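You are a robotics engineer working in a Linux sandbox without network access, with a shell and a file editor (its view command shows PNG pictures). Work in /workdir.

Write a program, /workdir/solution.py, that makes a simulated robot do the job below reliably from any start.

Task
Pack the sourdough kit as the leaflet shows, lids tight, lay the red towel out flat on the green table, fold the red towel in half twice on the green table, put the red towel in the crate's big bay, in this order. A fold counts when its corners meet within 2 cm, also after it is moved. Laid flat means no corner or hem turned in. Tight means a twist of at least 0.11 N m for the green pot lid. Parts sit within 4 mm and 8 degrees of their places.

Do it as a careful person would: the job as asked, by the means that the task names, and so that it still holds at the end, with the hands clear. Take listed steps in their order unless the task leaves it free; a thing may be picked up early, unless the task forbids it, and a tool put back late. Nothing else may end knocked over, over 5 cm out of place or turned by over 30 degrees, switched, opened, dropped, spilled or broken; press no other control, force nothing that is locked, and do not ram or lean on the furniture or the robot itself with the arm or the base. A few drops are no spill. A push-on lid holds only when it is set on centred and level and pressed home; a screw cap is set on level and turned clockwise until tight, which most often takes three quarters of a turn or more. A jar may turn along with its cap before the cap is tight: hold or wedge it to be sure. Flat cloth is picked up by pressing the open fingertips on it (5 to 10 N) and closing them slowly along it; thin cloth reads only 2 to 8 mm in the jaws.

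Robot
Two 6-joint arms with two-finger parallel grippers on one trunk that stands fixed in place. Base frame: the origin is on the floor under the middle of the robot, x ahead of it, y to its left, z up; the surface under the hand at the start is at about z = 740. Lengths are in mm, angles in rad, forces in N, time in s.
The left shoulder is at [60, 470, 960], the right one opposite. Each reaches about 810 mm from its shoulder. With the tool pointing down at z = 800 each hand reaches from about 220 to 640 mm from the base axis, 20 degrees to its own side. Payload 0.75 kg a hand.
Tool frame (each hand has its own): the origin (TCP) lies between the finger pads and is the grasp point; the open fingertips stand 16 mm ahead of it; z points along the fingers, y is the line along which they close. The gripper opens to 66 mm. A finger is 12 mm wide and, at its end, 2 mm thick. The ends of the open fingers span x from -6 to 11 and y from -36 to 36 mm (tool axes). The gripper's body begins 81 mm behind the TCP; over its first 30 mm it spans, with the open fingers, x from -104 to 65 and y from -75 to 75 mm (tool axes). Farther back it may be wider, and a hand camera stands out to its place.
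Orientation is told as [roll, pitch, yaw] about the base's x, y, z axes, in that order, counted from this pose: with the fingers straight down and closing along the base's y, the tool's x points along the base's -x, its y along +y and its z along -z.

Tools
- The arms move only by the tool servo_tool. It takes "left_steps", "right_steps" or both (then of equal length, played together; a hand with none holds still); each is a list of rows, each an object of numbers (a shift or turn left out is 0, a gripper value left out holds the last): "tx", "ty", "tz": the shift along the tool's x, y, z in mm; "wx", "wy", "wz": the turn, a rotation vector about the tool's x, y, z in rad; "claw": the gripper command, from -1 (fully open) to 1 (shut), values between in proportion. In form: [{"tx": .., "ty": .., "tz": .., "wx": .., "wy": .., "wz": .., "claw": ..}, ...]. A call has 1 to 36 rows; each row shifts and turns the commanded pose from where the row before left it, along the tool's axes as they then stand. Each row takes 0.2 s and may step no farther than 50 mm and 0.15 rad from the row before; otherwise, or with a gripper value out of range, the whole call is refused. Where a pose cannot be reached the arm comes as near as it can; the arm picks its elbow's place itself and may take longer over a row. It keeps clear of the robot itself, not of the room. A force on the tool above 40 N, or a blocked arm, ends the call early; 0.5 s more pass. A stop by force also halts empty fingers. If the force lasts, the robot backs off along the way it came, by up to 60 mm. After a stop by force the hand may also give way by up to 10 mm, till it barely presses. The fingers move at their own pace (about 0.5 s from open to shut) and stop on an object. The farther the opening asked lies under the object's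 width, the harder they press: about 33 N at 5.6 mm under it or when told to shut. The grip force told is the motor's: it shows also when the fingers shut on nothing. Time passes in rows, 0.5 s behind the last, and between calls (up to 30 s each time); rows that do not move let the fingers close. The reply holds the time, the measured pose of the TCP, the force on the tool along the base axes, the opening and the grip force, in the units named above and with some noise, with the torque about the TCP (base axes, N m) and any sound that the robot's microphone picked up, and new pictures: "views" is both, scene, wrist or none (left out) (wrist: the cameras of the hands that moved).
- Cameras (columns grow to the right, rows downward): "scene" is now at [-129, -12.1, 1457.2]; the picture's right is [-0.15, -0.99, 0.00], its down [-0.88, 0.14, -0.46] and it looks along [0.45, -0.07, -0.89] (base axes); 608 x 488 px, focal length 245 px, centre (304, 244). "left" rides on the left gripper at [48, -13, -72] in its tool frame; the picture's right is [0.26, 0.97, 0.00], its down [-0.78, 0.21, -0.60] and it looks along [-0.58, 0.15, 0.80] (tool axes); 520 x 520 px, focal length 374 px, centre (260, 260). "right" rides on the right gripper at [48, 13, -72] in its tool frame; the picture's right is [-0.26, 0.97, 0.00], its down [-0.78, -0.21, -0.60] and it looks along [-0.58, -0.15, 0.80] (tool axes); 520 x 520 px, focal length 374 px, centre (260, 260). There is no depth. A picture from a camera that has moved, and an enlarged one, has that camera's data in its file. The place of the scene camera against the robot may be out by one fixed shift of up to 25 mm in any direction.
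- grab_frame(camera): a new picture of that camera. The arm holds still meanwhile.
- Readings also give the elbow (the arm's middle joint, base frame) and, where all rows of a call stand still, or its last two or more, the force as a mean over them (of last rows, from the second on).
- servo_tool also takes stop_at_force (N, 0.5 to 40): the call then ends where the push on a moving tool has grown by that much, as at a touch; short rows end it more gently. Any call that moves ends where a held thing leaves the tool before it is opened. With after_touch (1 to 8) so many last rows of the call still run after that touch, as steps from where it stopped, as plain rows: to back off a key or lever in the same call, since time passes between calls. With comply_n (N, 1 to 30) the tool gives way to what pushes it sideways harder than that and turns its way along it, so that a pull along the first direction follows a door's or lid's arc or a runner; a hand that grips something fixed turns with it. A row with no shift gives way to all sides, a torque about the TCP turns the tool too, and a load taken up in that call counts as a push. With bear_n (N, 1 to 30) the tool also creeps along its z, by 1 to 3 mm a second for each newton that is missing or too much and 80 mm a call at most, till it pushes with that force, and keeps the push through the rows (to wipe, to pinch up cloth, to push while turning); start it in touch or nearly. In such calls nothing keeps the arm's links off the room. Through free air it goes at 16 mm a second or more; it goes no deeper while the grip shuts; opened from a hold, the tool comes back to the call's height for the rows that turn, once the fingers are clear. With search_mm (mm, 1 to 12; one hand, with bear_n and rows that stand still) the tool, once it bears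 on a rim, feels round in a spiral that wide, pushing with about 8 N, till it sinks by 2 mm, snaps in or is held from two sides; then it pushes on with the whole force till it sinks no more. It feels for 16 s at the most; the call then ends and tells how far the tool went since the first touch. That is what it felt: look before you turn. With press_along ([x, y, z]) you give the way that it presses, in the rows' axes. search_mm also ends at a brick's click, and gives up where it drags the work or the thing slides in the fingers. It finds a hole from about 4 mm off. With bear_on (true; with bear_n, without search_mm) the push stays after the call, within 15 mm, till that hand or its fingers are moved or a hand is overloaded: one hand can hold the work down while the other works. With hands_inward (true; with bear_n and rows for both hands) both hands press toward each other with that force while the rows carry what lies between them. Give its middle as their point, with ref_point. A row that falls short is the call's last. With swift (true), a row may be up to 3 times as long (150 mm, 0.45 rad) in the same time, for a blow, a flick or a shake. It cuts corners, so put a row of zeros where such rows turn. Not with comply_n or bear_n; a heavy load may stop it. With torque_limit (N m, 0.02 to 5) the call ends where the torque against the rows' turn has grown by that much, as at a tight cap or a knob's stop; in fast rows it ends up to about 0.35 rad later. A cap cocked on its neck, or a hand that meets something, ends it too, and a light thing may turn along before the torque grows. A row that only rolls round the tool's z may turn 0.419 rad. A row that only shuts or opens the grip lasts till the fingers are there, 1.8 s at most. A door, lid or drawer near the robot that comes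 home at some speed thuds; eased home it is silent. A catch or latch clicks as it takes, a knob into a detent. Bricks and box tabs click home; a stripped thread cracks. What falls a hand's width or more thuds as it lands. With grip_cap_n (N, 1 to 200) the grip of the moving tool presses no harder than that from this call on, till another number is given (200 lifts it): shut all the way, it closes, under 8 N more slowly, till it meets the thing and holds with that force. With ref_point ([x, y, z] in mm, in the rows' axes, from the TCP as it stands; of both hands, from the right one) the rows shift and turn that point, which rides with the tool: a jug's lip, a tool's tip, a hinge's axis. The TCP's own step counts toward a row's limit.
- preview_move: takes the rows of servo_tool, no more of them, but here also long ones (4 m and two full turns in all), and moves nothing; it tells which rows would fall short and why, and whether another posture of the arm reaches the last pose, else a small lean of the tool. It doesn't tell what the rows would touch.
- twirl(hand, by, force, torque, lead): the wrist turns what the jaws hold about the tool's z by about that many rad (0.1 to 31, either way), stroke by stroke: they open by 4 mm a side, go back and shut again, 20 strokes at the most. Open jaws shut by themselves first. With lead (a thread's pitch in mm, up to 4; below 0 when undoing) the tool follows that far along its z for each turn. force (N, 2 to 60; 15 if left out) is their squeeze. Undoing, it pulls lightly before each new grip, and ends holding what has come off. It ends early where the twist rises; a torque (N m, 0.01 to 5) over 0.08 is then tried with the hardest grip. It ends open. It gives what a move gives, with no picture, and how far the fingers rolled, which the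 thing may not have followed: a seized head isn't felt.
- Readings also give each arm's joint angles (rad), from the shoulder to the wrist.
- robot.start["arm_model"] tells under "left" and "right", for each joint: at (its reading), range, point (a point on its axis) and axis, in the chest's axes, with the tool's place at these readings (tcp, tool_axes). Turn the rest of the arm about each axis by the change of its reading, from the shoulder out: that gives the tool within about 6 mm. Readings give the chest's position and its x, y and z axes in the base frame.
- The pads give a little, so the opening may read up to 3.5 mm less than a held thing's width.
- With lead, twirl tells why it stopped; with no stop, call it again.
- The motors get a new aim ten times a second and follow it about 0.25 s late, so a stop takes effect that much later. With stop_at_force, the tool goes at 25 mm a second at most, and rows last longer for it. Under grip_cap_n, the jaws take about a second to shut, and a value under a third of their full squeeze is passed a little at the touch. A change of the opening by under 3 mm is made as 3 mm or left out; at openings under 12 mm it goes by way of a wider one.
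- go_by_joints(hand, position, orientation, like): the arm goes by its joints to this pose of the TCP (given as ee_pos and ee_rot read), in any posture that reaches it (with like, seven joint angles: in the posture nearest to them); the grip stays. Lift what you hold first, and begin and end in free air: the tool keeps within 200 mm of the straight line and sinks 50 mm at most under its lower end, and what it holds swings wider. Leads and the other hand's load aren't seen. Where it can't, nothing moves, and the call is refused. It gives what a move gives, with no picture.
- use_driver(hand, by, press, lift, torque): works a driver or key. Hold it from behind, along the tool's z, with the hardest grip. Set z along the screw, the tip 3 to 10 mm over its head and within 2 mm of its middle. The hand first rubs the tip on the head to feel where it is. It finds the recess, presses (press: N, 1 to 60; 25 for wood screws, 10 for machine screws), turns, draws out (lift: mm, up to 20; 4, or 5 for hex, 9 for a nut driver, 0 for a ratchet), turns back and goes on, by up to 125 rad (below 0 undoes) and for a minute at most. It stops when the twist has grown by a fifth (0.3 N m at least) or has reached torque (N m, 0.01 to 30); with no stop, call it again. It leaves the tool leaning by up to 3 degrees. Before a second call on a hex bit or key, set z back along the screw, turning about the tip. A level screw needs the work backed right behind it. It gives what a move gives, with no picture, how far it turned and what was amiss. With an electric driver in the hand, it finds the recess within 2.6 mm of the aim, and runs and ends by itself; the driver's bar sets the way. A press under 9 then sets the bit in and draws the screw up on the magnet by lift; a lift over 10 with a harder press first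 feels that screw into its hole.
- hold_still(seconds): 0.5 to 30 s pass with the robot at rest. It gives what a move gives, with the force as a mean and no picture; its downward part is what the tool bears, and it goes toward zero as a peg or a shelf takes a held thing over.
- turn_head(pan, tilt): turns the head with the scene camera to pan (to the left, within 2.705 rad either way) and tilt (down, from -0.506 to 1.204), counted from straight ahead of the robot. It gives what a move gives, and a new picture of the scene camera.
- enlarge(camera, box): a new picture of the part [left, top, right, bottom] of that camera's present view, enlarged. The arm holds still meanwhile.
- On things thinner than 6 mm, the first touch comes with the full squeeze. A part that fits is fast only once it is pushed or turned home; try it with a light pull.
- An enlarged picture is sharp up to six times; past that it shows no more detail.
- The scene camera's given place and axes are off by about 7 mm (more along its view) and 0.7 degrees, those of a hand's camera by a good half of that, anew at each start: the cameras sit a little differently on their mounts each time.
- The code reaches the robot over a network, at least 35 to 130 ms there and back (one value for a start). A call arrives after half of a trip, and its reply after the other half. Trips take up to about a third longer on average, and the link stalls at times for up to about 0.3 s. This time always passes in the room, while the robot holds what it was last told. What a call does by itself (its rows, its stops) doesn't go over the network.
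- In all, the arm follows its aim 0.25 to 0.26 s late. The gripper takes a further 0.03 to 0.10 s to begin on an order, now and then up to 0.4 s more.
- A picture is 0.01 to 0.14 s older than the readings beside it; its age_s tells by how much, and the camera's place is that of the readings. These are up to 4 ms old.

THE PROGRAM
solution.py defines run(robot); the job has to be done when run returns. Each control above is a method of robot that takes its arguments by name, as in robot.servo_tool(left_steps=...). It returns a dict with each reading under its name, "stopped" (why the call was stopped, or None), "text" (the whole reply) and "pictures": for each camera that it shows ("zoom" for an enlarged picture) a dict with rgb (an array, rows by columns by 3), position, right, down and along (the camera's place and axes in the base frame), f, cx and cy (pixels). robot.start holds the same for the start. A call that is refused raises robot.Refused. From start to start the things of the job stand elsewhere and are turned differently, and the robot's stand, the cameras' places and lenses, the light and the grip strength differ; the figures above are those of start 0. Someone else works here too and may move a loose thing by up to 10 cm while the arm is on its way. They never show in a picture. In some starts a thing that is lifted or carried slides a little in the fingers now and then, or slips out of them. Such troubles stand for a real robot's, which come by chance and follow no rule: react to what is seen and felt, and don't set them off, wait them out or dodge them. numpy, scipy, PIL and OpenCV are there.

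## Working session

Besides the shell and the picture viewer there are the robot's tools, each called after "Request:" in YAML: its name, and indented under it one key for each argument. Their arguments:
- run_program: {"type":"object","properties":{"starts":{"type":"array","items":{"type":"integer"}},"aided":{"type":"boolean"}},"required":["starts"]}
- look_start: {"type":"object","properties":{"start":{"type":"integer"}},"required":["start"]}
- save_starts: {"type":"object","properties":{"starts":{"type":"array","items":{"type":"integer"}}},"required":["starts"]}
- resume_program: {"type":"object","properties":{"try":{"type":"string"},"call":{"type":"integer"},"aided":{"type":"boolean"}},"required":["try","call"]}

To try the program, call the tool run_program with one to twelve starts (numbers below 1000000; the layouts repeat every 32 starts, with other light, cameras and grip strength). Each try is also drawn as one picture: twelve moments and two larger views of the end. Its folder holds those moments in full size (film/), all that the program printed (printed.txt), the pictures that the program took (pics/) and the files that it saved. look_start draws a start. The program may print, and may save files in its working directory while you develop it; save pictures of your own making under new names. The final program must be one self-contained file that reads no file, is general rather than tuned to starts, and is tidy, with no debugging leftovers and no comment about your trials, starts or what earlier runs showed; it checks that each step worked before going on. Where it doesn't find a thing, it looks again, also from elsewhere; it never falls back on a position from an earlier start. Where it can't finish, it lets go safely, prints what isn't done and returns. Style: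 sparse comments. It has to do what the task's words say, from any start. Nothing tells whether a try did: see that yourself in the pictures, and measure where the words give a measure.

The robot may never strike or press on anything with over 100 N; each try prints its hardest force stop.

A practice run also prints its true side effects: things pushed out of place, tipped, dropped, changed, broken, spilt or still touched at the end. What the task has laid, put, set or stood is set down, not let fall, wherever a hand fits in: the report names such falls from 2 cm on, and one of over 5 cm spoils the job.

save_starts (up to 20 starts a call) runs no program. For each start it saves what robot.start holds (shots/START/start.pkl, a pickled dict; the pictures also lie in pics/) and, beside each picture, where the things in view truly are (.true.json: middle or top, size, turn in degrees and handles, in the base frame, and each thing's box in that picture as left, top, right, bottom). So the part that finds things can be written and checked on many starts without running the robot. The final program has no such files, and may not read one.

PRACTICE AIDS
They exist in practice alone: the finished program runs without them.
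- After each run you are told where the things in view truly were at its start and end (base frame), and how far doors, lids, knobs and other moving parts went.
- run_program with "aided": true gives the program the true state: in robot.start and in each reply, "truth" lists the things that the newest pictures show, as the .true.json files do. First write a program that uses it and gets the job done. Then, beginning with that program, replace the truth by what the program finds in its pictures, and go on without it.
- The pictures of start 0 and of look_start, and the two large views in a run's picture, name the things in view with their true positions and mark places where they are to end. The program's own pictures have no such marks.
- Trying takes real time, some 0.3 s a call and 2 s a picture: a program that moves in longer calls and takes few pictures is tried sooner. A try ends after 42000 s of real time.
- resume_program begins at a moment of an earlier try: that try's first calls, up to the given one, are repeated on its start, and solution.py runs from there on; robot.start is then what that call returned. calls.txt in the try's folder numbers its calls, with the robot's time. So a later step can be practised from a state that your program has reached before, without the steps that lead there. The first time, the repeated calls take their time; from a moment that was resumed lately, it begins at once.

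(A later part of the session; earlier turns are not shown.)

```bash
cd /workdir && ls -la src dev | head -80 && wc -l src/*.py && cat src/10_geom.py src/20_view.py
```

```text
dev:
total 21976
drwxr-xr-x 2 agent agent     4096 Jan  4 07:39 .
drwxr-xr-x 9 agent agent     4096 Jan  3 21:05 ..
-rw-r--r-- 1 agent agent    21099 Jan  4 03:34 70_towel_021.py
-rw-r--r-- 1 agent agent     1782 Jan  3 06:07 an1.py
-rw-r--r-- 1 agent agent     1906 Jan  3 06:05 base0.py
-rw-r--r-- 1 agent agent  1250720 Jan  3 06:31 cal_1.pkl
-rw-r--r-- 1 agent agent  1163044 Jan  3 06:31 cal_11.pkl
-rw-r--r-- 1 agent agent     1064 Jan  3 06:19 col0.py
-rw-r--r-- 1 agent agent     1063 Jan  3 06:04 crate0.py
-rw-r--r-- 1 agent agent     3969 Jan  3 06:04 crate1.py
-rw-r--r-- 1 agent agent     6662 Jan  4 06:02 dbg.py
-rw-r--r-- 1 agent agent   356913 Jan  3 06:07 err0.pkl
-rw-r--r-- 1 agent agent   368861 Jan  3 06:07 err5.pkl
-rw-r--r-- 1 agent agent      827 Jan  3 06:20 fin0.py
-rw-r--r-- 1 agent agent      891 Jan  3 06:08 geo0.py
-rw-r--r-- 1 agent agent      755 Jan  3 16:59 h1.py
-rw-r--r-- 1 agent agent     1278 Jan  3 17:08 h2.py
-rw-r--r-- 1 agent agent     1747 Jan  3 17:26 h3.py
-rw-r--r-- 1 agent agent 18987811 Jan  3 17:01 holds.pkl
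-rw-r--r-- 1 agent agent     1725 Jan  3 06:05 kin0.py
-rw-r--r-- 1 agent agent      933 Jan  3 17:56 lib.py
-rw-r--r-- 1 agent agent     4556 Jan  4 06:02 mock.py
-rw-r--r-- 1 agent agent     5340 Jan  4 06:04 packed.pkl
-rw-r--r-- 1 agent agent     1125 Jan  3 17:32 plan_pic.py
-rw-r--r-- 1 agent agent     1473 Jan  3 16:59 replay.py
-rw-r--r-- 1 agent agent    50640 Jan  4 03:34 state.py
-rw-r--r-- 1 agent agent     1472 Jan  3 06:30 t1.py
-rw-r--r-- 1 agent agent      914 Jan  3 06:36 t10.py
-rw-r--r-- 1 agent agent      467 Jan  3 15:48 t11.py
-rw-r--r-- 1 agent agent     2338 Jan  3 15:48 t12.py
-rw-r--r-- 1 agent agent     1986 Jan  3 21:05 t13.py
-rw-r--r-- 1 agent agent      991 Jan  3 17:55 t14.py
-rw-r--r-- 1 agent agent      892 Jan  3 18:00 t15.py
-rw-r--r-- 1 agent agent      500 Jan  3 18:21 t16.py
-rw-r--r-- 1 agent agent      832 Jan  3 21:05 t17.py
-rw-r--r-- 1 agent agent      342 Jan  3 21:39 t18.py
-rw-r--r-- 1 agent agent      276 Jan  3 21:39 t19.py
-rw-r--r-- 1 agent agent     2620 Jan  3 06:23 t2.py
-rw-r--r-- 1 agent agent      401 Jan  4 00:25 t20.py
-rw-r--r-- 1 agent agent      334 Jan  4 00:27 t21.py
-rw-r--r-- 1 agent agent      755 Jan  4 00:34 t22.py
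-rw-r--r-- 1 agent agent      978 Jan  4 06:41 t23.py
-rw-r--r-- 1 agent agent      706 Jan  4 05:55 t24.py
-rw-r--r-- 1 agent agent      727 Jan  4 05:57 t25.py
-rw-r--r-- 1 agent agent      541 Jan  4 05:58 t26.py
-rw-r--r-- 1 agent agent      943 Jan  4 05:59 t27.py
-rw-r--r-- 1 agent agent     1008 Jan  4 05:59 t28.py
-rw-r--r-- 1 agent agent     1457 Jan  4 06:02 t29.py
-rw-r--r-- 1 agent agent     2024 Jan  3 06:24 t3.py
-rw-r--r-- 1 agent agent     1394 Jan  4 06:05 t30.py
-rw-r--r-- 1 agent agent      391 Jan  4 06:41 t31.py
-rw-r--r-- 1 agent agent      683 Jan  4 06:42 t32.py
-rw-r--r-- 1 agent agent      642 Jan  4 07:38 t33.py
-rw-r--r-- 1 agent agent      808 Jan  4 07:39 t34.py
-rw-r--r-- 1 agent agent     2408 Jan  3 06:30 t4.py
-rw-r--r-- 1 agent agent      539 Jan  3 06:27 t5.py
-rw-r--r-- 1 agent agent     1210 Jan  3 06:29 t6.py
-rw-r--r-- 1 agent agent      855 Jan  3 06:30 t7.py
-rw-r--r-- 1 agent agent      657 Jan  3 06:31 t8.py
-rw-r--r-- 1 agent agent     1182 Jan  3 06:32 t9.py
-rw-r--r-- 1 agent agent     1103 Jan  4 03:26 tl.py
-rw-r--r-- 1 agent agent      348 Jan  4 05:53 tm.py
-rw-r--r-- 1 agent agent     1010 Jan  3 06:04 vis0.py
-rw-r--r-- 1 agent agent     1132 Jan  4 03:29 vv.py
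-rw-r--r-- 1 agent agent      175 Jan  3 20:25 x1.py
-rw-r--r-- 1 agent agent     1386 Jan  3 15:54 x2.py
-rw-r--r-- 1 agent agent     3085 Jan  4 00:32 x3.py
-rw-r--r-- 1 agent agent     1450 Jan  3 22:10 x4.py
-rw-r--r-- 1 agent agent     2417 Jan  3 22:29 x5.py
-rw-r--r-- 1 agent agent     1453 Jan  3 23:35 x6.py
-rw-r--r-- 1 agent agent     1165 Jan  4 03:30 x7.py
-rw-r--r-- 1 agent agent     4488 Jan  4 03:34 x8.py
-rw-r--r-- 1 agent agent      485 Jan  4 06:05 x9.py

src:
total 120
drwxr-xr-x 2 agent agent  4096 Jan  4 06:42 .
drwxr-xr-x 9 agent agent  4096 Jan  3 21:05 ..
   94 src/10_geom.py
  371 src/20_view.py
   40 src/30_kin.py
  259 src/40_rig.py
  248 src/50_scene.py
   71 src/55_plan.py
  445 src/60_kit.py
  107 src/70_towel.py
  375 src/75_fold.py
 2010 total
"""Packs the sourdough kit, lays out and folds the red towel and puts it in the crate's bay."""
import collections
import contextlib
import itertools

import cv2
import numpy as np
from scipy import ndimage, stats
from scipy.spatial import cKDTree
from scipy.spatial.transform import Rotation

TABLE = 740.0
DEG = np.pi / 180
X, Y, Z = np.eye(3)
norm = np.linalg.norm


class Trouble(Exception):
    """A step did not work."""


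# ---------------------------------------------------------------- geometry

def first(option):
    return option[0]


def spin(vector):
    return cv2.Rodrigues(np.asarray(vector, float))[0]


def pose(p=(0, 0, 0), R=np.eye(3)):
    T = np.eye(4)
    T[:3, :3], T[:3, 3] = R, p
    return T


def standing(xy, yaw=0.0, z=TABLE):
    return pose([xy[0], xy[1], z], spin(yaw * Z))


def inverse(T):
    return pose(-T[:3, :3].T @ T[:3, 3], T[:3, :3].T)


def carry(T, points):
    return np.asarray(points, float) @ T[:3, :3].T + T[:3, 3]


def shifted(T, by):
    return pose(T[:3, 3] + by, T[:3, :3])


def nudged(T, twist):
    return pose(T[:3, 3] + twist[:3], spin(twist[3:]) @ T[:3, :3])


def gap(A, B):
    return np.r_[B[:3, 3] - A[:3, 3], Rotation.from_matrix(B[:3, :3] @ A[:3, :3].T).as_rotvec()]


def unit(v):
    v = np.asarray(v, float)
    return v / (norm(v, axis=-1, keepdims=True) + 1e-12)


def wrap(angle):
    return (angle + np.pi) % (2 * np.pi) - np.pi


def bearing(v):
    return np.arctan2(v[1], v[0])


def heading(angle):
    return np.array([np.cos(angle), np.sin(angle), 0.0])


def tilt(T):
    return np.arccos(np.clip(T[2, 2], -1, 1))


def upright(T, p):
    return standing(p, bearing(T[:3, 0]), p[2])


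def spread(*sigmas):
    """Covariance of a twist from three deviations in mm and three in degrees."""
    return np.diag((np.array(sigmas, float) * [1, 1, 1, DEG, DEG, DEG] + 1e-5) ** 2)


def downward(yaw, lean=0.0):
    """Tool axes with the fingers pointing down, leaning toward the bearing yaw."""
    return spin(yaw * Z) @ spin((np.pi - lean) * Y)
# ---------------------------------------------------------------- pictures

# Each tint is a stretch in the plane of log(R/G) and log(B/G), with a tolerance.
TINTS = {
    'table': ((-.22, -.13), (-.29, -.19), .10),
    'green': ((-.60, -.28), (-1.2, -.48), .19),
    'yellow': ((.17, -.72), (.32, -1.9), .20),
    'blue': ((-.36, .24), (-.8, .55), .20),
    'purple': ((.22, .22), (.65, .65), .16),
    'red': ((.66, -.13), (1.7, -.3), .24),
    'wood': ((.12, -.24), (.30, -.60), .11),
    'grey': ((.01, -.07), (-.01, .06), .10),
}


class View:
    """A picture and the pose T of its camera."""

    def __init__(self, rgb, T, f, centre):
        self.T, self.f, self.centre = T, f, np.asarray(centre) - 0.5
        self.rgb = cv2.GaussianBlur(np.asarray(rgb, np.float32), (0, 0), 0.8)
        self.size = np.array(self.rgb.shape[1::-1])
        self.clear = np.ones(self.rgb.shape[:2], np.float32)
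        logs = np.log(self.rgb + 6)
        self.chroma = logs[..., ::2] - logs[..., 1:2]
        usual = np.float32([-.255, -.155])
        table = self.chroma[::4, ::4].reshape(-1, 2)
        table = table[norm(table - usual, axis=1) < .16]
        if len(table) > 200:
            self.chroma -= np.median(table, 0) - usual
        self.maps = {}

    @property
    def eye(self):
        return self.T[:3, 3]

    def tint(self, name):
        if name not in self.maps:
            if name == 'white':
                self.maps[name] = self.tint('grey') * np.clip(self.rgb[..., 1] / 40 - 2, 0, 1)
            else:
                a, b, tolerance = map(np.float32, TINTS[name])
                along = np.clip((self.chroma - a) @ (b - a) / ((b - a) @ (b - a)), 0, 1)
                off = norm(self.chroma - a - along[..., None] * (b - a), axis=2)
                self.maps[name] = np.clip(2 - 1.5 * off / tolerance, 0, 1)
        return self.maps[name]

    def project(self, points):
        d = (np.asarray(points) - self.eye) @ self.T[:3, :3]
        return d[..., :2] / np.maximum(d[..., 2:], 1) * self.f + self.centre

    def onto(self, pixels, z):
        d = (np.asarray(pixels) - self.centre) / self.f @ self.T[:3, :2].T + self.T[:3, 2]
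        return self.eye + d * (z - self.eye[2]) / d[..., 2:]

    def sees(self, points):
        return sample(self.clear, self.project(points)) > 0.99


def sample(image, pixels):
    grid = np.asarray(pixels, np.float32)
    if not grid.size:
        return np.zeros(grid.shape[:-1] + image.shape[2:])
    values = cv2.remap(image, grid.reshape(-1, grid.shape[-2], 2), None, cv2.INTER_LINEAR)
    return values.reshape(grid.shape[:-1] + image.shape[2:])


def camera_pose(picture):
    axes = np.array([picture['right'], picture['down'], picture['along']], float).T
    return pose(picture['position'], Rotation.from_matrix(axes).as_matrix())


def blobs(mask, least):
    """The connected patches of a mask, largest first."""
    count, labels, stats, _ = cv2.connectedComponentsWithStats(np.uint8(mask))
    order = sorted(range(1, count), key=lambda k: -stats[k, 4])
    return [labels == k for k in order if stats[k, 4] >= least]


# ---------------------------------------------------------------- shapes

def drum(radius, low, high):
    return np.array([-radius, -radius, low]), np.array([radius, radius, high]), True


def block(low, high):
    return np.array(low, float), np.array(high, float), False


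def line(a, b, out, step):
    """Edge samples: each a point, the edge's direction and the way out of the coloured side."""
    a, b = np.array(a, float), np.array(b, float)
    count = int(np.clip(norm(b - a) / step, 1, 120))
    points = a + (np.arange(count)[:, None] + 0.5) / count * (b - a)
    return np.stack(np.broadcast_arrays(points, unit(b - a), out), 1)


def ring(centre, radius, step, outward=1.0, rise=0.0):
    angles = np.linspace(0, 2 * np.pi, int(2 * np.pi * radius / step) + 6, endpoint=False)
    radial = np.c_[np.cos(angles), np.sin(angles), 0 * angles]
    return np.stack([centre + radius * radial, np.cross(Z, radial), outward * radial + rise * Z], 1)


def drum_outline(low, high, eye, step):
    radius, edges = high[0], []
    for z, side in ((low[2], -1), (high[2], 1)):
        rim = ring(z * Z, radius, step, 0.7, 0.7 * side)
        wall_shows = rim[:, 0, :2] @ eye[:2] > radius ** 2
        edges.append(rim[wall_shows != (side * (eye[2] - z) > 0)])
    if norm(eye[:2]) > radius:
        for side in (-1, 1):
            out = heading(bearing(eye) + side * np.arccos(radius / norm(eye[:2])))
            edges.append(line(radius * out + low[2] * Z, radius * out + high[2] * Z, out, step))
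    return edges


def block_outline(low, high, eye, step):
    faces = [(k, side, bound[k]) for k in range(3) for side, bound in ((-1, low), (1, high))]
    edges = []
    for i, si, ci in faces:
        for j, sj, cj in faces:
            if i != j and si * (eye[i] - ci) > 0 >= sj * (eye[j] - cj):
                a, b, out = low.copy(), high.copy(), np.zeros(3)
                a[[i, j]] = b[[i, j]] = ci, cj
                out[[i, j]] = 0.7 * si, 0.7 * sj
                edges.append(line(a, b, out, step))
    return edges


class Thing:
    """A rigid thing made of drums and blocks; T is the pose of the middle of its foot."""

    def __init__(self, name, tint, solids, rims=(), seat=None):
        self.name, self.tint, self.solids, self.rims, self.seat = name, tint, solids, rims, seat
        self.is_round = solids[0][2]
        self.radius = max(high[0] for _, high, _ in solids)
        self.width = 2 * max(high[1] for _, high, _ in solids)
        self.height = max([high[2] for _, high, _ in solids] + [centre[2] for centre, _ in rims])
        self.T = None

    @property
    def foot(self):
        return self.T[:3, 3]

    @property
    def middle(self):
        return carry(self.T, self.height / 2 * Z)

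    @property
    def top(self):
        return max(carry(self.T, corners)[:, 2].max() for corners in self.corners())

    def corners(self):
        """For each solid, points that span it, in the thing's own frame."""
        for low, high, is_round in self.solids:
            plan = (ring(0 * Z, high[0], 12)[:, 0, :2] if is_round else
                    [(x, y) for x in np.linspace(low[0], high[0], 5) for y in (low[1], high[1])])
            yield np.array([[x, y, z] for x, y in plan for z in (low[2], high[2])])

    def cast(self, eye, points):
        """Where the rays from the eye first meet the thing; 1 is at the points."""
        back = inverse(self.T)
        o = carry(back, eye)
        d = carry(back, points) - o + 1e-9
        nearest = np.full(len(d), np.inf)
        for low, high, is_round in self.solids:
            a, b = (low - o) / d, (high - o) / d
            near, far = np.minimum(a, b).max(1), np.maximum(a, b).min(1)
            if is_round:
                A, B = (d[:, :2] ** 2).sum(1), d[:, :2] @ o[:2]
                root = np.sqrt(np.maximum(B * B - A * (o[:2] @ o[:2] - high[0] ** 2), 0))
                near, far = np.maximum(near, (-B - root) / A), np.minimum(far, (root - B) / A)
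            nearest = np.where((0 < near) & (near < far), np.minimum(nearest, near), nearest)
        return nearest

    def contour(self, eye, step):
        return np.vstack([edge for low, high, is_round in self.solids
                          for edge in (drum_outline if is_round else block_outline)(low, high, eye, step)])

    def markings(self, step):
        return [ring(np.array(centre, float), radius, step, -1.0) for centre, radius in self.rims]

    def outline(self, view):
        step = 4 * norm(view.eye - self.middle) / view.f
        contour = self.contour(carry(inverse(self.T), view.eye), step)
        edges = np.vstack([contour] + self.markings(step)) @ self.T[:3, :3].T
        edges[:, 0] += self.foot
        meets = self.cast(view.eye, edges[:, 0] + 0.8 * edges[:, 2])
        return edges[np.where(np.arange(len(edges)) < len(contour), np.isinf(meets), meets > 0.999)]


class Crate(Thing):
    DECK, FLOOR = 23.0, 5.0
    HOLES = ((-78, -161, 27.3), (0, -161, 24.85), (78, -161, 22.4), (78, -95, 19.9), (-82, -95, 20.4))
    SLOT = np.array([0, -93.0, 0])
    BAY = np.array([0, 62.0, FLOOR])

    def __init__(self):
        solids = [block((-126, -195, 0), (126, -65, self.DECK)), block((-126, 190, 0), (126, 195, 36)),
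                  block((-126, -65, 0), (-121, 195, 36)), block((121, -65, 0), (126, 195, 36))]
        super().__init__('crate', 'wood', solids, [((x, y, self.DECK), r) for x, y, r in self.HOLES])

    def contour(self, eye, step):
        edges = super().contour(eye, step)
        inside = (np.abs(edges[:, 0, :2]) < (125, 194)).all(1)
        edges[inside, 0, 2] = np.maximum(edges[inside, 0, 2], self.FLOOR)
        return edges

    def markings(self, step):
        slot = self.SLOT + self.DECK * Z
        sides = [line(slot + side * across - along, slot + side * across + along, -side * unit(across), step)
                 for across, along in ((3.05 * Y, 40 * X), (41.3 * X, 2 * Y)) for side in (-1, 1)]
        return super().markings(step) + sides


class Table(Thing):
    def __init__(self):
        super().__init__('table', 'table', [block((-350, -600, -25), (350, 600, 0))])

    def contour(self, eye, step):
        edges = super().contour(eye, step)
        return edges[edges[:, 0, 2] > -0.1]


class Fingers(Thing):
    """The two wedges of a gripper, in its tool frame."""

    def __init__(self, opening):
        super().__init__('fingers', 'grey', [drum(1, 0, 1)])
        self.opening, self.T = opening, pose()

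    def hulls(self, view, length):
        for side in (-1, 1):
            corners = np.array([[x, side * (self.opening / 2 + y), 15.7 - d] for d in (0, length)
                                for x in (8.4 + .196 * d, -1.6 - .353 * d) for y in (.095 * d, 1.65 + .445 * d)])
            yield corners[cv2.convexHull(np.float32(view.project(corners)), returnPoints=False)[:, 0]]

    def outline(self, view):
        edges = np.vstack([line(a, b, unit(np.cross(b - a, a - view.eye)), 0.8)
                           for hull in self.hulls(view, 30) for a, b in zip(hull, np.roll(hull, -1, 0))])
        return edges[edges[:, 0, 2] > -6]

    def mask(self, view):
        for hull in self.hulls(view, 75):
            corners = np.int32(view.project(hull))
            cv2.fillConvexPoly(view.clear, corners, 0.0)
            cv2.polylines(view.clear, [corners], True, 0.0, 5)


# ---------------------------------------------------------------- fitting shapes to pictures

def trace(view, thing, others=()):
    """The thing's visible edge points, their pixels and their outward normals in the picture."""
    edges = thing.outline(view)
    edges = edges[view.sees(edges[:, 0])]
    for other in others:
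        if other is not thing:
            behind = np.inf if other.tint == thing.tint else 1.0
            edges = edges[(other.cast(view.eye, edges[:, 0] + 1.5 * edges[:, 2] + 1.5 * Z) >= behind)
                          & (other.cast(view.eye, edges[:, 0] - edges[:, 2] + 1.5 * Z) >= 1.0)]
    pixels = view.project(edges[:, 0])
    normals = unit(view.project(edges[:, 0] + edges[:, 1]) - pixels)[:, ::-1] * (1, -1)
    outward = ((view.project(edges[:, 0] + edges[:, 2]) - pixels) * normals).sum(1)
    return edges[:, 0], pixels, normals * np.sign(outward)[:, None]


def probe(view, tint, pixels, normals, reach, any_edge=False):
    """How far out along each normal the picture's edge lies, and how distinct it is (0 to 1)."""
    steps = np.arange(-reach - 3.5, reach + 3.6, 0.5)
    grid = pixels[:, None] + steps[:, None] * normals[:, None]
    beside = normals[:, None, ::-1] * (1.2, -1.2)
    rgb = (sample(view.rgb, grid + beside) + sample(view.rgb, grid - beside)) / 2
    member, clear = sample(view.tint(tint), grid), sample(view.clear, grid) > 0.99
    change = (rgb[:, 4:-8] - rgb[:, 8:-4]) / (rgb.mean((1, 2), keepdims=True) + 20)
    contrast = norm(change, axis=2)
    fitting = np.maximum(member[:, :-12] - member[:, 12:], 0)
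    if tint in ('wood', 'white'):
        fitting = np.maximum(fitting, member[:, :-12] * np.minimum(change[..., 0] * 8, 1))
    if any_edge:
        fitting = np.maximum(fitting, np.minimum(5 * contrast, 0.7))
    fitting *= clear[:, :-12] & clear[:, 12:]
    before, middle, after = contrast[:, :-2], contrast[:, 1:-1], contrast[:, 2:]
    fitting = fitting[:, 1:-1] * (middle >= np.maximum(before, after))
    offsets = steps[7:-7] + (after - before) / np.maximum(8 * middle - 4 * before - 4 * after, 1e-3)
    best = np.arange(len(pixels)), (middle * fitting * np.exp(-0.5 * (steps[7:-7] / reach) ** 2)).argmax(1)
    return np.clip(offsets[best], -reach, reach), fitting[best]


def match(view, traces, reach, width=3):
    """The shift of the traced outlines, within reach pixels, that best agrees with the tints."""
    span = np.arange(-(reach // width), reach // width + 1) * width
    shifts = np.stack(np.meshgrid(span, span), -1).reshape(-1, 1, 2)
    score, count = np.zeros(len(shifts)), 8
    for tint, (_, pixels, normals) in traces:
        if len(pixels):
            some = slice(None, None, 1 + len(pixels) // 120)
            at, out = pixels[some] + shifts, width * normals[some]
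            inside, outside = sample(view.tint(tint), at - out), sample(view.tint(tint), at + out)
            if tint == 'wood':
                darker = sample(view.rgb, at + out)[..., 0] / (sample(view.rgb, at - out)[..., 0] + 1)
                outside = outside * np.clip(5 * darker - 3.7, 0, 1)
            score += (inside * (1 - outside) * sample(view.clear, at + out)).sum(1)
            count += at.shape[1]
    best = score.argmax()
    return score[best] / count, shifts[best, 0]


def slide(view, thing, poses, shifts):
    """Leaves the thing at the pose and shift whose outline lies best on the picture's edges."""
    soft = cv2.GaussianBlur(np.log(view.rgb + 15), (0, 0), 2.5)
    slopes = [cv2.Sobel(soft, cv2.CV_32F, 1 - k, k) * view.clear[..., None] for k in (0, 1)]
    options = []
    for thing.T in poses:
        points, _, normals = (values[::3] for values in trace(view, thing))
        if len(points) > 8:
            pixels = view.project(points + shifts[:, None])
            across = norm(sum(sample(slopes[k], pixels) * normals[:, k, None] for k in (0, 1)), axis=2)
            scores = np.tanh(across / 0.5).mean(1) - 0.003 * norm(shifts, axis=1)
            options.append((scores.max(), shifted(thing.T, shifts[scores.argmax()])))
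    thing.T = max(options, key=first, default=(0, thing.T))[1]


def aim(view, things, others, reach, rolls=(0,)):
    """Turns the camera so that the outlines of the things roughly cover them."""
    start, options = view.T, []
    for roll in rolls:
        view.T = start @ pose(R=spin(roll * DEG * Z))
        score, shift = match(view, [(thing.tint, trace(view, thing, others)) for thing in things], reach, 4)
        options.append((score, view.T @ pose(R=spin(np.array([shift[1], -shift[0], 0]) * 0.85 / view.f))))
    view.T = max(options, key=first)[1]


def align(view, loose, others=(), camera=spread(0, 0, 0, 0, 0, 0), reaches=(6, 4, 2.5, 2), start=None, any_edge=False):
    """Moves the camera and the loose things ({thing: covariance}) till their edges meet the picture's.

    Returns the share of each thing's outline that was found, and the camera's new covariance."""
    bodies = [view] + list(loose)
    origins = [view.T if start is None else start] + [thing.T for thing in loose]
    prior = np.zeros((6 * len(bodies),) * 2)
    for k, covariance in enumerate([camera] + list(loose.values())):
        prior[6 * k:6 * k + 6, 6 * k:6 * k + 6] = np.linalg.inv(covariance)
    found, normal = dict.fromkeys(loose, 0.0), prior
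    for reach in reaches:
        slopes, offsets, strengths = [], [], []
        for k, thing in enumerate(loose, 1):
            points, pixels, normals = trace(view, thing, others)
            if len(points) < 4:
                continue
            offset, strength = probe(view, thing.tint, pixels, normals, reach, any_edge)
            found[thing] = ((strength > 0.3) & (np.abs(offset) < 1.5)).sum() / (len(points) + 8)
            depth = (points - view.eye) @ view.T[:3, 2]
            pull = np.c_[view.f * normals, -((pixels - view.centre) * normals).sum(1)] / depth[:, None]
            pull = pull @ view.T[:3, :3].T
            slope = np.zeros((len(points), len(prior)))
            slope[:, :6] = -np.c_[pull, np.cross(points - view.eye, pull)]
            slope[:, 6 * k:6 * k + 6] = np.c_[pull, np.cross(points - thing.foot, pull)]
            slopes.append(slope)
            offsets.append(offset)
            strengths.append(strength * (strength > 0.2))
        if not slopes:
            break
        slope, offset, strength = np.vstack(slopes), np.concatenate(offsets), np.concatenate(strengths)
        gone = np.concatenate([gap(origin, body.T) for origin, body in zip(origins, bodies)])
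        step = np.zeros(len(prior))
        for scale in (1, 0.5, 0.35, 0.3):
            weight = strength / (1 + ((offset - slope @ step) / (scale * reach)) ** 2) ** 2
            normal = slope.T @ (weight[:, None] * slope) + prior
            step = np.linalg.solve(normal, slope.T @ (weight * offset) - prior @ gone)
        for body, twist in zip(bodies, step.reshape(-1, 6)):
            body.T = nudged(body.T, twist)
    return found, np.linalg.inv(normal)[:6, :6]
```

```bash
cd /workdir && cat src/30_kin.py src/40_rig.py
```

```text
# ---------------------------------------------------------------- arm geometry

UPPER = np.array([59.4, 0, 300.0])
LINKS = (0 * Z, UPPER, 300 * Z, 0 * Z, 199.7 * Z, 0 * Z)
AXES = (Z, Y, Y, Z, Y, Z)
REACH = 602.0


def forward(shoulder, q):
    """The tool pose and its Jacobian."""
    p, R, joints = shoulder, np.eye(3), []
    for axis, link, angle in zip(AXES, LINKS, q):
        joints.append((p, R @ axis))
        R = R @ spin(axis * angle)
        p = p + R @ link
    return pose(p, R), np.array([np.r_[np.cross(axis, p - at), axis] for at, axis in joints]).T


def wrist(T):
    return carry(T, -LINKS[4])


def backward(shoulder, T):
    w = wrist(T) - shoulder
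    a, b = norm(UPPER), norm(LINKS[2])
    d = min(norm(w), a + b - 0.01)
    rise = np.arccos((a * a + d * d - b * b) / (2 * a * d))
    bend = np.arccos((d * d - a * a - b * b) / (2 * a * b))
    crook = np.arctan2(UPPER[0], UPPER[2])
    q = [bearing(w), np.arctan2(norm(w[:2]), w[2]) - rise - crook, bend + crook]
    R = (spin(q[0] * Z) @ spin((q[1] + q[2]) * Y)).T @ T[:3, :3]
    return np.array(q + [bearing(R[:, 2]), np.arccos(np.clip(R[2, 2], -1, 1)), np.arctan2(R[2, 1], -R[2, 0])])


def weight_moments(q):
    """Roughly what each joint bears of the arm's weight, in N m."""
    T, J = forward(0 * Z, q)
    hand = J[2] + np.cross(J[3:].T, -110 * T[:3, 2])[:, 2]
    upper, fore = (spin(q[1] * Y) @ UPPER)[0], 300 * np.sin(q[1] + q[2])
    return (-7 * hand + [0, 12 * upper + 4 * fore, 4 * fore, 0, 0, 0]) / 1000
# ---------------------------------------------------------------- the robot

OPEN = 66.0
TIP = np.array([3.4, 0, 15.7])
PAD = np.array([2.6, 0, 11.7])
FIXED = spread(0, 0, 0, 0, 0, 0)
STIFFNESS = np.array([345, 345, 345, 200, 200, 200]) * 1000.0
ROW_KEYS = ('tx', 'ty', 'tz', 'wx', 'wy', 'wz')


class Arm:
    """One arm. Poses are true ones: the errors of its readings are learnt from its camera."""

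    def __init__(self, rig, side):
        self.rig, self.side = rig, side
        self.shoulder = np.array(rig.reply['arm_model'][side]['point'][1]) + np.round(rig.reply['chest position'])
        self.sign = np.sign(self.shoulder[1])
        self.errors = np.zeros(18)  # joint zeros, twist of the base, twist of the tool
        self.doubt = np.diag(np.r_[(DEG * np.array([1, .3, .4, 2.5, 2, 2.5])) ** 2,
                                   np.diag(spread(15, 15, 2, .15, .15, .1)), np.diag(spread(.8, .7, .5, .25, .3, .1))])
        self.mount = inverse(self.reading) @ camera_pose(rig.reply['pictures'][side])
        self.slack = np.zeros(6)
        self.command = pose(self.compensated(self.angles)[:3, 3], downward(0))
        self.bias = np.zeros(6)
        self.aim = self.load = self.hold = None

    @property
    def reading(self):
        R = Rotation.from_euler('xyz', self.rig.reply[self.side + '_ee_rot']).as_matrix()
        return pose(self.rig.reply[self.side + '_ee_pos'], R @ downward(0))

    @property
    def angles(self):
        return backward(self.shoulder, self.reading)

    @property
    def width(self):
        return self.rig.reply[self.side + '_grip_width']

    @property
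    def tool(self):
        return self.true(self.angles, self.errors)

    @property
    def tip(self):
        return carry(self.tool, TIP)

    def frames(self, errors):
        return nudged(pose(self.shoulder), errors[6:12]), nudged(pose(), errors[12:])

    def true(self, q, errors):
        base, tool = self.frames(errors)
        return base @ forward(0 * Z, q + errors[:6])[0] @ tool

    def joints(self, T):
        base, tool = self.frames(self.errors)
        return backward(0 * Z, inverse(base) @ T @ inverse(tool)) - self.errors[:6]

    def strain(self, T):
        """0 where the arm reaches the pose with ease, 1 at its limits."""
        w = wrist(T) - self.shoulder - self.errors[6:9]
        if norm(w) > REACH:
            return (norm(w) - REACH) / 40 + 1
        q = self.joints(T)
        return max(0, (norm(w) - REACH) / 40 + 1, (220 - norm(w[:2])) / 70, (0.55 - q[4]) / 0.33, (q[4] - 1.9) / 0.25,
                   (abs(q[5]) - 2.5) / 0.45, (abs(q[3]) - 2.4) / 0.5, (q[1] - 1.1) / 0.11)

    def radial(self, point):
        return bearing(point[:2] - self.shoulder[:2])

    def compensated(self, q):
        """The command under which the joints come to rest at q, given their sag and friction."""
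        load = weight_moments(q)
        friction = np.array([4.0, 3.6 + 1.15 * abs(load[1]), 7.0, 2.2, 1.8, 5.0])
        return forward(self.shoulder, q + (friction * self.slack - 2.9 * load) / 1000)[0]

    def path(self, goal, speed=210.0, start=None, least=1):
        start = self.tool if start is None else start
        qa, qb = self.joints(start), self.joints(goal)
        a, b = start[:3, 3], goal[:3, 3]
        halfway = self.true((qa + qb) / 2, self.errors)
        turn = norm(gap(start, halfway)[3:]) + norm(gap(halfway, goal)[3:])
        count = int(np.ceil(max(norm(b - a) / (0.2 * speed), turn / 0.11, np.abs(qb - qa).max() / 0.2, least)))
        strides = np.ones(count) if count < 2 else np.r_[0.5, np.ones(count - 1), 0.6, 0.2]
        return [pose(a + s * (b - a), self.true(qa + s * (qb - qa), self.errors)[:3, :3])
                for s in np.cumsum(strides) / strides.sum()]

    def row(self, command):
        step = gap(pose(), inverse(self.command) @ command)
        step /= max(1, norm(step[:3]) / 49.5, norm(step[3:]) / 0.149)
        self.command = self.command @ nudged(pose(), step)
        return dict(zip(ROW_KEYS, map(float, step)))

    def rows(self, path):
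        rows, last = [], self.angles
        for T in path:
            q = self.joints(T)
            self.slack = np.clip(self.slack + (q - last) / 0.004, -1, 1)
            rows.append(self.row(nudged(self.compensated(q), self.bias)))
            last = q
        return rows

    def resync(self):
        self.command, self.bias = self.reading, np.zeros(6)

    def go(self, *goals, **options):
        return self.rig.go(*[{self: goal} for goal in goals], **options)

    def miss(self, goal, point=TIP):
        return carry(self.tool, point) - carry(goal, point)

    def nudge(self, by, point=TIP):
        """A small shift of a point of the tool. The wrist, whose joints stick least, makes most of it."""
        centre = wrist(self.command)
        lever = carry(self.command, point) - centre
        turn = 0.7 * np.cross(lever, by * (1, 1, 0)) / (lever @ lever)
        command = pose(centre + by - np.cross(turn, lever), spin(turn) @ self.command[:3, :3]) @ pose(LINKS[4])
        self.act([self.row(command)])

    def lower(self, goal, point=TIP, stride=3.0, push=6.0, gate=None):
        """Sinks to the goal in short steered steps, or till the command is ahead by push; returns the height left.

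        Down to the height gate it sinks slowly unless it is well centred."""
        lag, miss = 0.0, self.miss(goal, point)
        for _ in range(40):
            if miss[2] < 0.7 or lag > push:
                break
            down = min(stride, miss[2] + 0.5)
            if gate is not None and gate + 1 < miss[2] < gate + 7 and norm(miss[:2]) > 1.0:
                down = 1.2
            self.nudge(np.r_[-0.6 * np.clip(miss[:2], -4, 4), -down], point)
            height, miss = miss[2], self.miss(goal, point)
            lag = max(0.85 * lag + down - (height - miss[2]), 0)
            log('     lower', miss, '%.1f' % lag)  #DBG
        return miss[2]

    def pressing(self, force, start):
        """The command, past the pose start, under which the joints push straight down."""
        q = self.joints(start)
        return self.true(q - force * forward(0 * Z, q)[1][2] / STIFFNESS, self.errors)

    def press(self, force, start):
        return self.rig.follow({self: self.path(self.pressing(force, start), 80, self.aim)}, touching=True)

    def roll(self, angle, step=0.14, **options):
        """Turns the last joint alone."""
        count = int(np.ceil(abs(angle) / step))
        self.command = self.command @ pose(R=spin(angle * Z))
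        return self.act([{'wz': float(angle / count)}] * count, **options)

    def grip(self, opening, steps=1, **options):
        claws = 1 - 2 * np.linspace(self.width, opening, steps + 1)[1:] / OPEN
        return self.act([{'claw': float(np.clip(claw, -1, 1))} for claw in claws], **options)

    def check_load(self):
        if self.load and self.width < max(self.load.width - 12, 0.8):
            part, self.load = self.load, None
            raise Trouble(f'the {part.name} slipped out of the fingers')

    def act(self, rows, **options):
        reply = self.rig.call('servo_tool', **{self.side + '_steps': rows}, **options)
        if 'bear_n' in options or reply['stopped']:
            self.resync()
        return reply

    def picture(self):
        """What the hand's camera sees, placed in the tool frame."""
        shot = self.rig.call('grab_frame', camera=self.side)['pictures'][self.side]
        return View(shot['rgb'], self.mount, shot['f'], (shot['cx'], shot['cy']))

    def find_mount(self, views):
        """Places the camera by the outline of the open fingers, against the brightest of all the backgrounds."""
        view = View(np.max([view.rgb for view in views], 0), self.mount, views[0].f, views[0].centre + 0.5)
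        fingers = Fingers(self.width)
        slide(view, fingers, [pose()], np.array(list(itertools.product(range(-12, 13), repeat=3))))
        view.T, fingers.T = inverse(fingers.T) @ view.T, pose()
        align(view, {fingers: FIXED}, (), spread(5, 4, 5, .3, .3, .3), (4, 3, 2, 2), self.mount, any_edge=True)
        log('  mount', self.side, '%.2f' % align(view, {fingers: FIXED}, reaches=(2,), any_edge=True)[0][fingers], tw(gap(self.mount, view.T)))  #DBG
        self.mount = view.T

    def camera_model(self):
        """The camera's pose, and how it changes with the errors."""
        q = self.angles
        T = self.true(q, self.errors) @ self.mount
        return T, np.array([gap(T, self.true(q, self.errors + 1e-5 * e) @ self.mount) for e in np.eye(18)]).T * 1e5


class Rig:
    """The robot: both arms and the scene camera."""

    def __init__(self, robot):
        self.robot, self.reply = robot, robot.start
        self.left, self.right = Arm(self, 'left'), Arm(self, 'right')
        self.arms = self.left, self.right
        self.head, self.sounds = None, ''

    def call(self, name, **arguments):
        reply = getattr(self.robot, name)(**arguments)
        record(name, arguments, reply)  #DBG
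        self.sounds += str(reply.get('heard', ''))
        if 'left_ee_pos' in reply:
            self.reply = reply
        return reply

    def follow(self, paths, rest=0, touching=False, **options):
        """Plays the paths together; tells whether they ran to their end."""
        count = max(map(len, paths.values())) + rest
        for arm, path in paths.items():
            arm.aim = path[-1]
        rows = {arm: arm.rows(path + path[-1:] * (count - len(path))) for arm, path in paths.items()}
        for at in range(0, count, 36):
            reply = self.call('servo_tool', **{arm.side + '_steps': rows[arm][at:at + 36] for arm in paths},
                              **options)
            if reply['stopped'] or any('out of reach' in key for key in reply):
                for arm in paths:
                    arm.resync()
                return False
        if not touching:
            for arm in paths:
                arm.bias = gap(arm.compensated(arm.angles), arm.command)
        return True

    def go(self, *legs, speed=210.0, **options):
        """Moves the arms in step through the legs, each of which gives a pose for every arm that moves."""
        paths = {arm: [arm.tool] for arm in legs[0]}
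        for leg in legs:
            count = max(len(arm.path(goal, speed, paths[arm][-1])) for arm, goal in leg.items())
            for arm, goal in leg.items():
                paths[arm] += arm.path(goal, speed, paths[arm][-1], max(count - 2, 1))
        return self.follow({arm: path[1:] for arm, path in paths.items()}, **options)

    def park(self, arms=None):
        paths = {}
        for arm in arms or self.arms:
            goal = pose([290, arm.sign * 620, 1000], downward(0))
            if norm(gap(arm.tool, goal)[:3]) > 40:
                raised = shifted(arm.tool, max(900 - arm.tool[2, 3], 0) * Z)
                paths[arm] = arm.path(raised) + arm.path(goal, start=raised)
        if paths:
            self.follow(paths)

    def face(self, pan, tilt):
        self.call('turn_head', pan=pan, tilt=tilt)
        self.call('hold_still', seconds=0.5)
        shot = self.call('grab_frame', camera='scene')['pictures']['scene']
        self.head = View(shot['rgb'], camera_pose(shot), shot['f'], (shot['cx'], shot['cy']))

    def overview(self, points, f):
        """An enlarged scene picture of focal length f, tiled so as to cover the points."""
        size = self.head.size
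        pixels = np.clip(self.head.project(points), 0, size)
        tile = size * self.head.f / f
        counts = np.minimum(np.ceil(np.ptp(pixels, axis=0) / tile - 0.02), size // tile).astype(int)
        corner = np.clip((pixels.min(0) + pixels.max(0) - counts * tile) / 2, 0, size - counts * tile)
        shots = [[self.call('enlarge', camera='scene', box=np.r_[corner + tile * (i, j), corner + tile * (i + 1, j + 1)]
                            .tolist())['pictures']['zoom'] for i in range(counts[0])] for j in range(counts[1])]
        shot = shots[0][0]
        return View(np.vstack([np.hstack([shot['rgb'] for shot in row]) for row in shots]),
                    self.head.T, shot['f'], (shot['cx'], shot['cy']))
```

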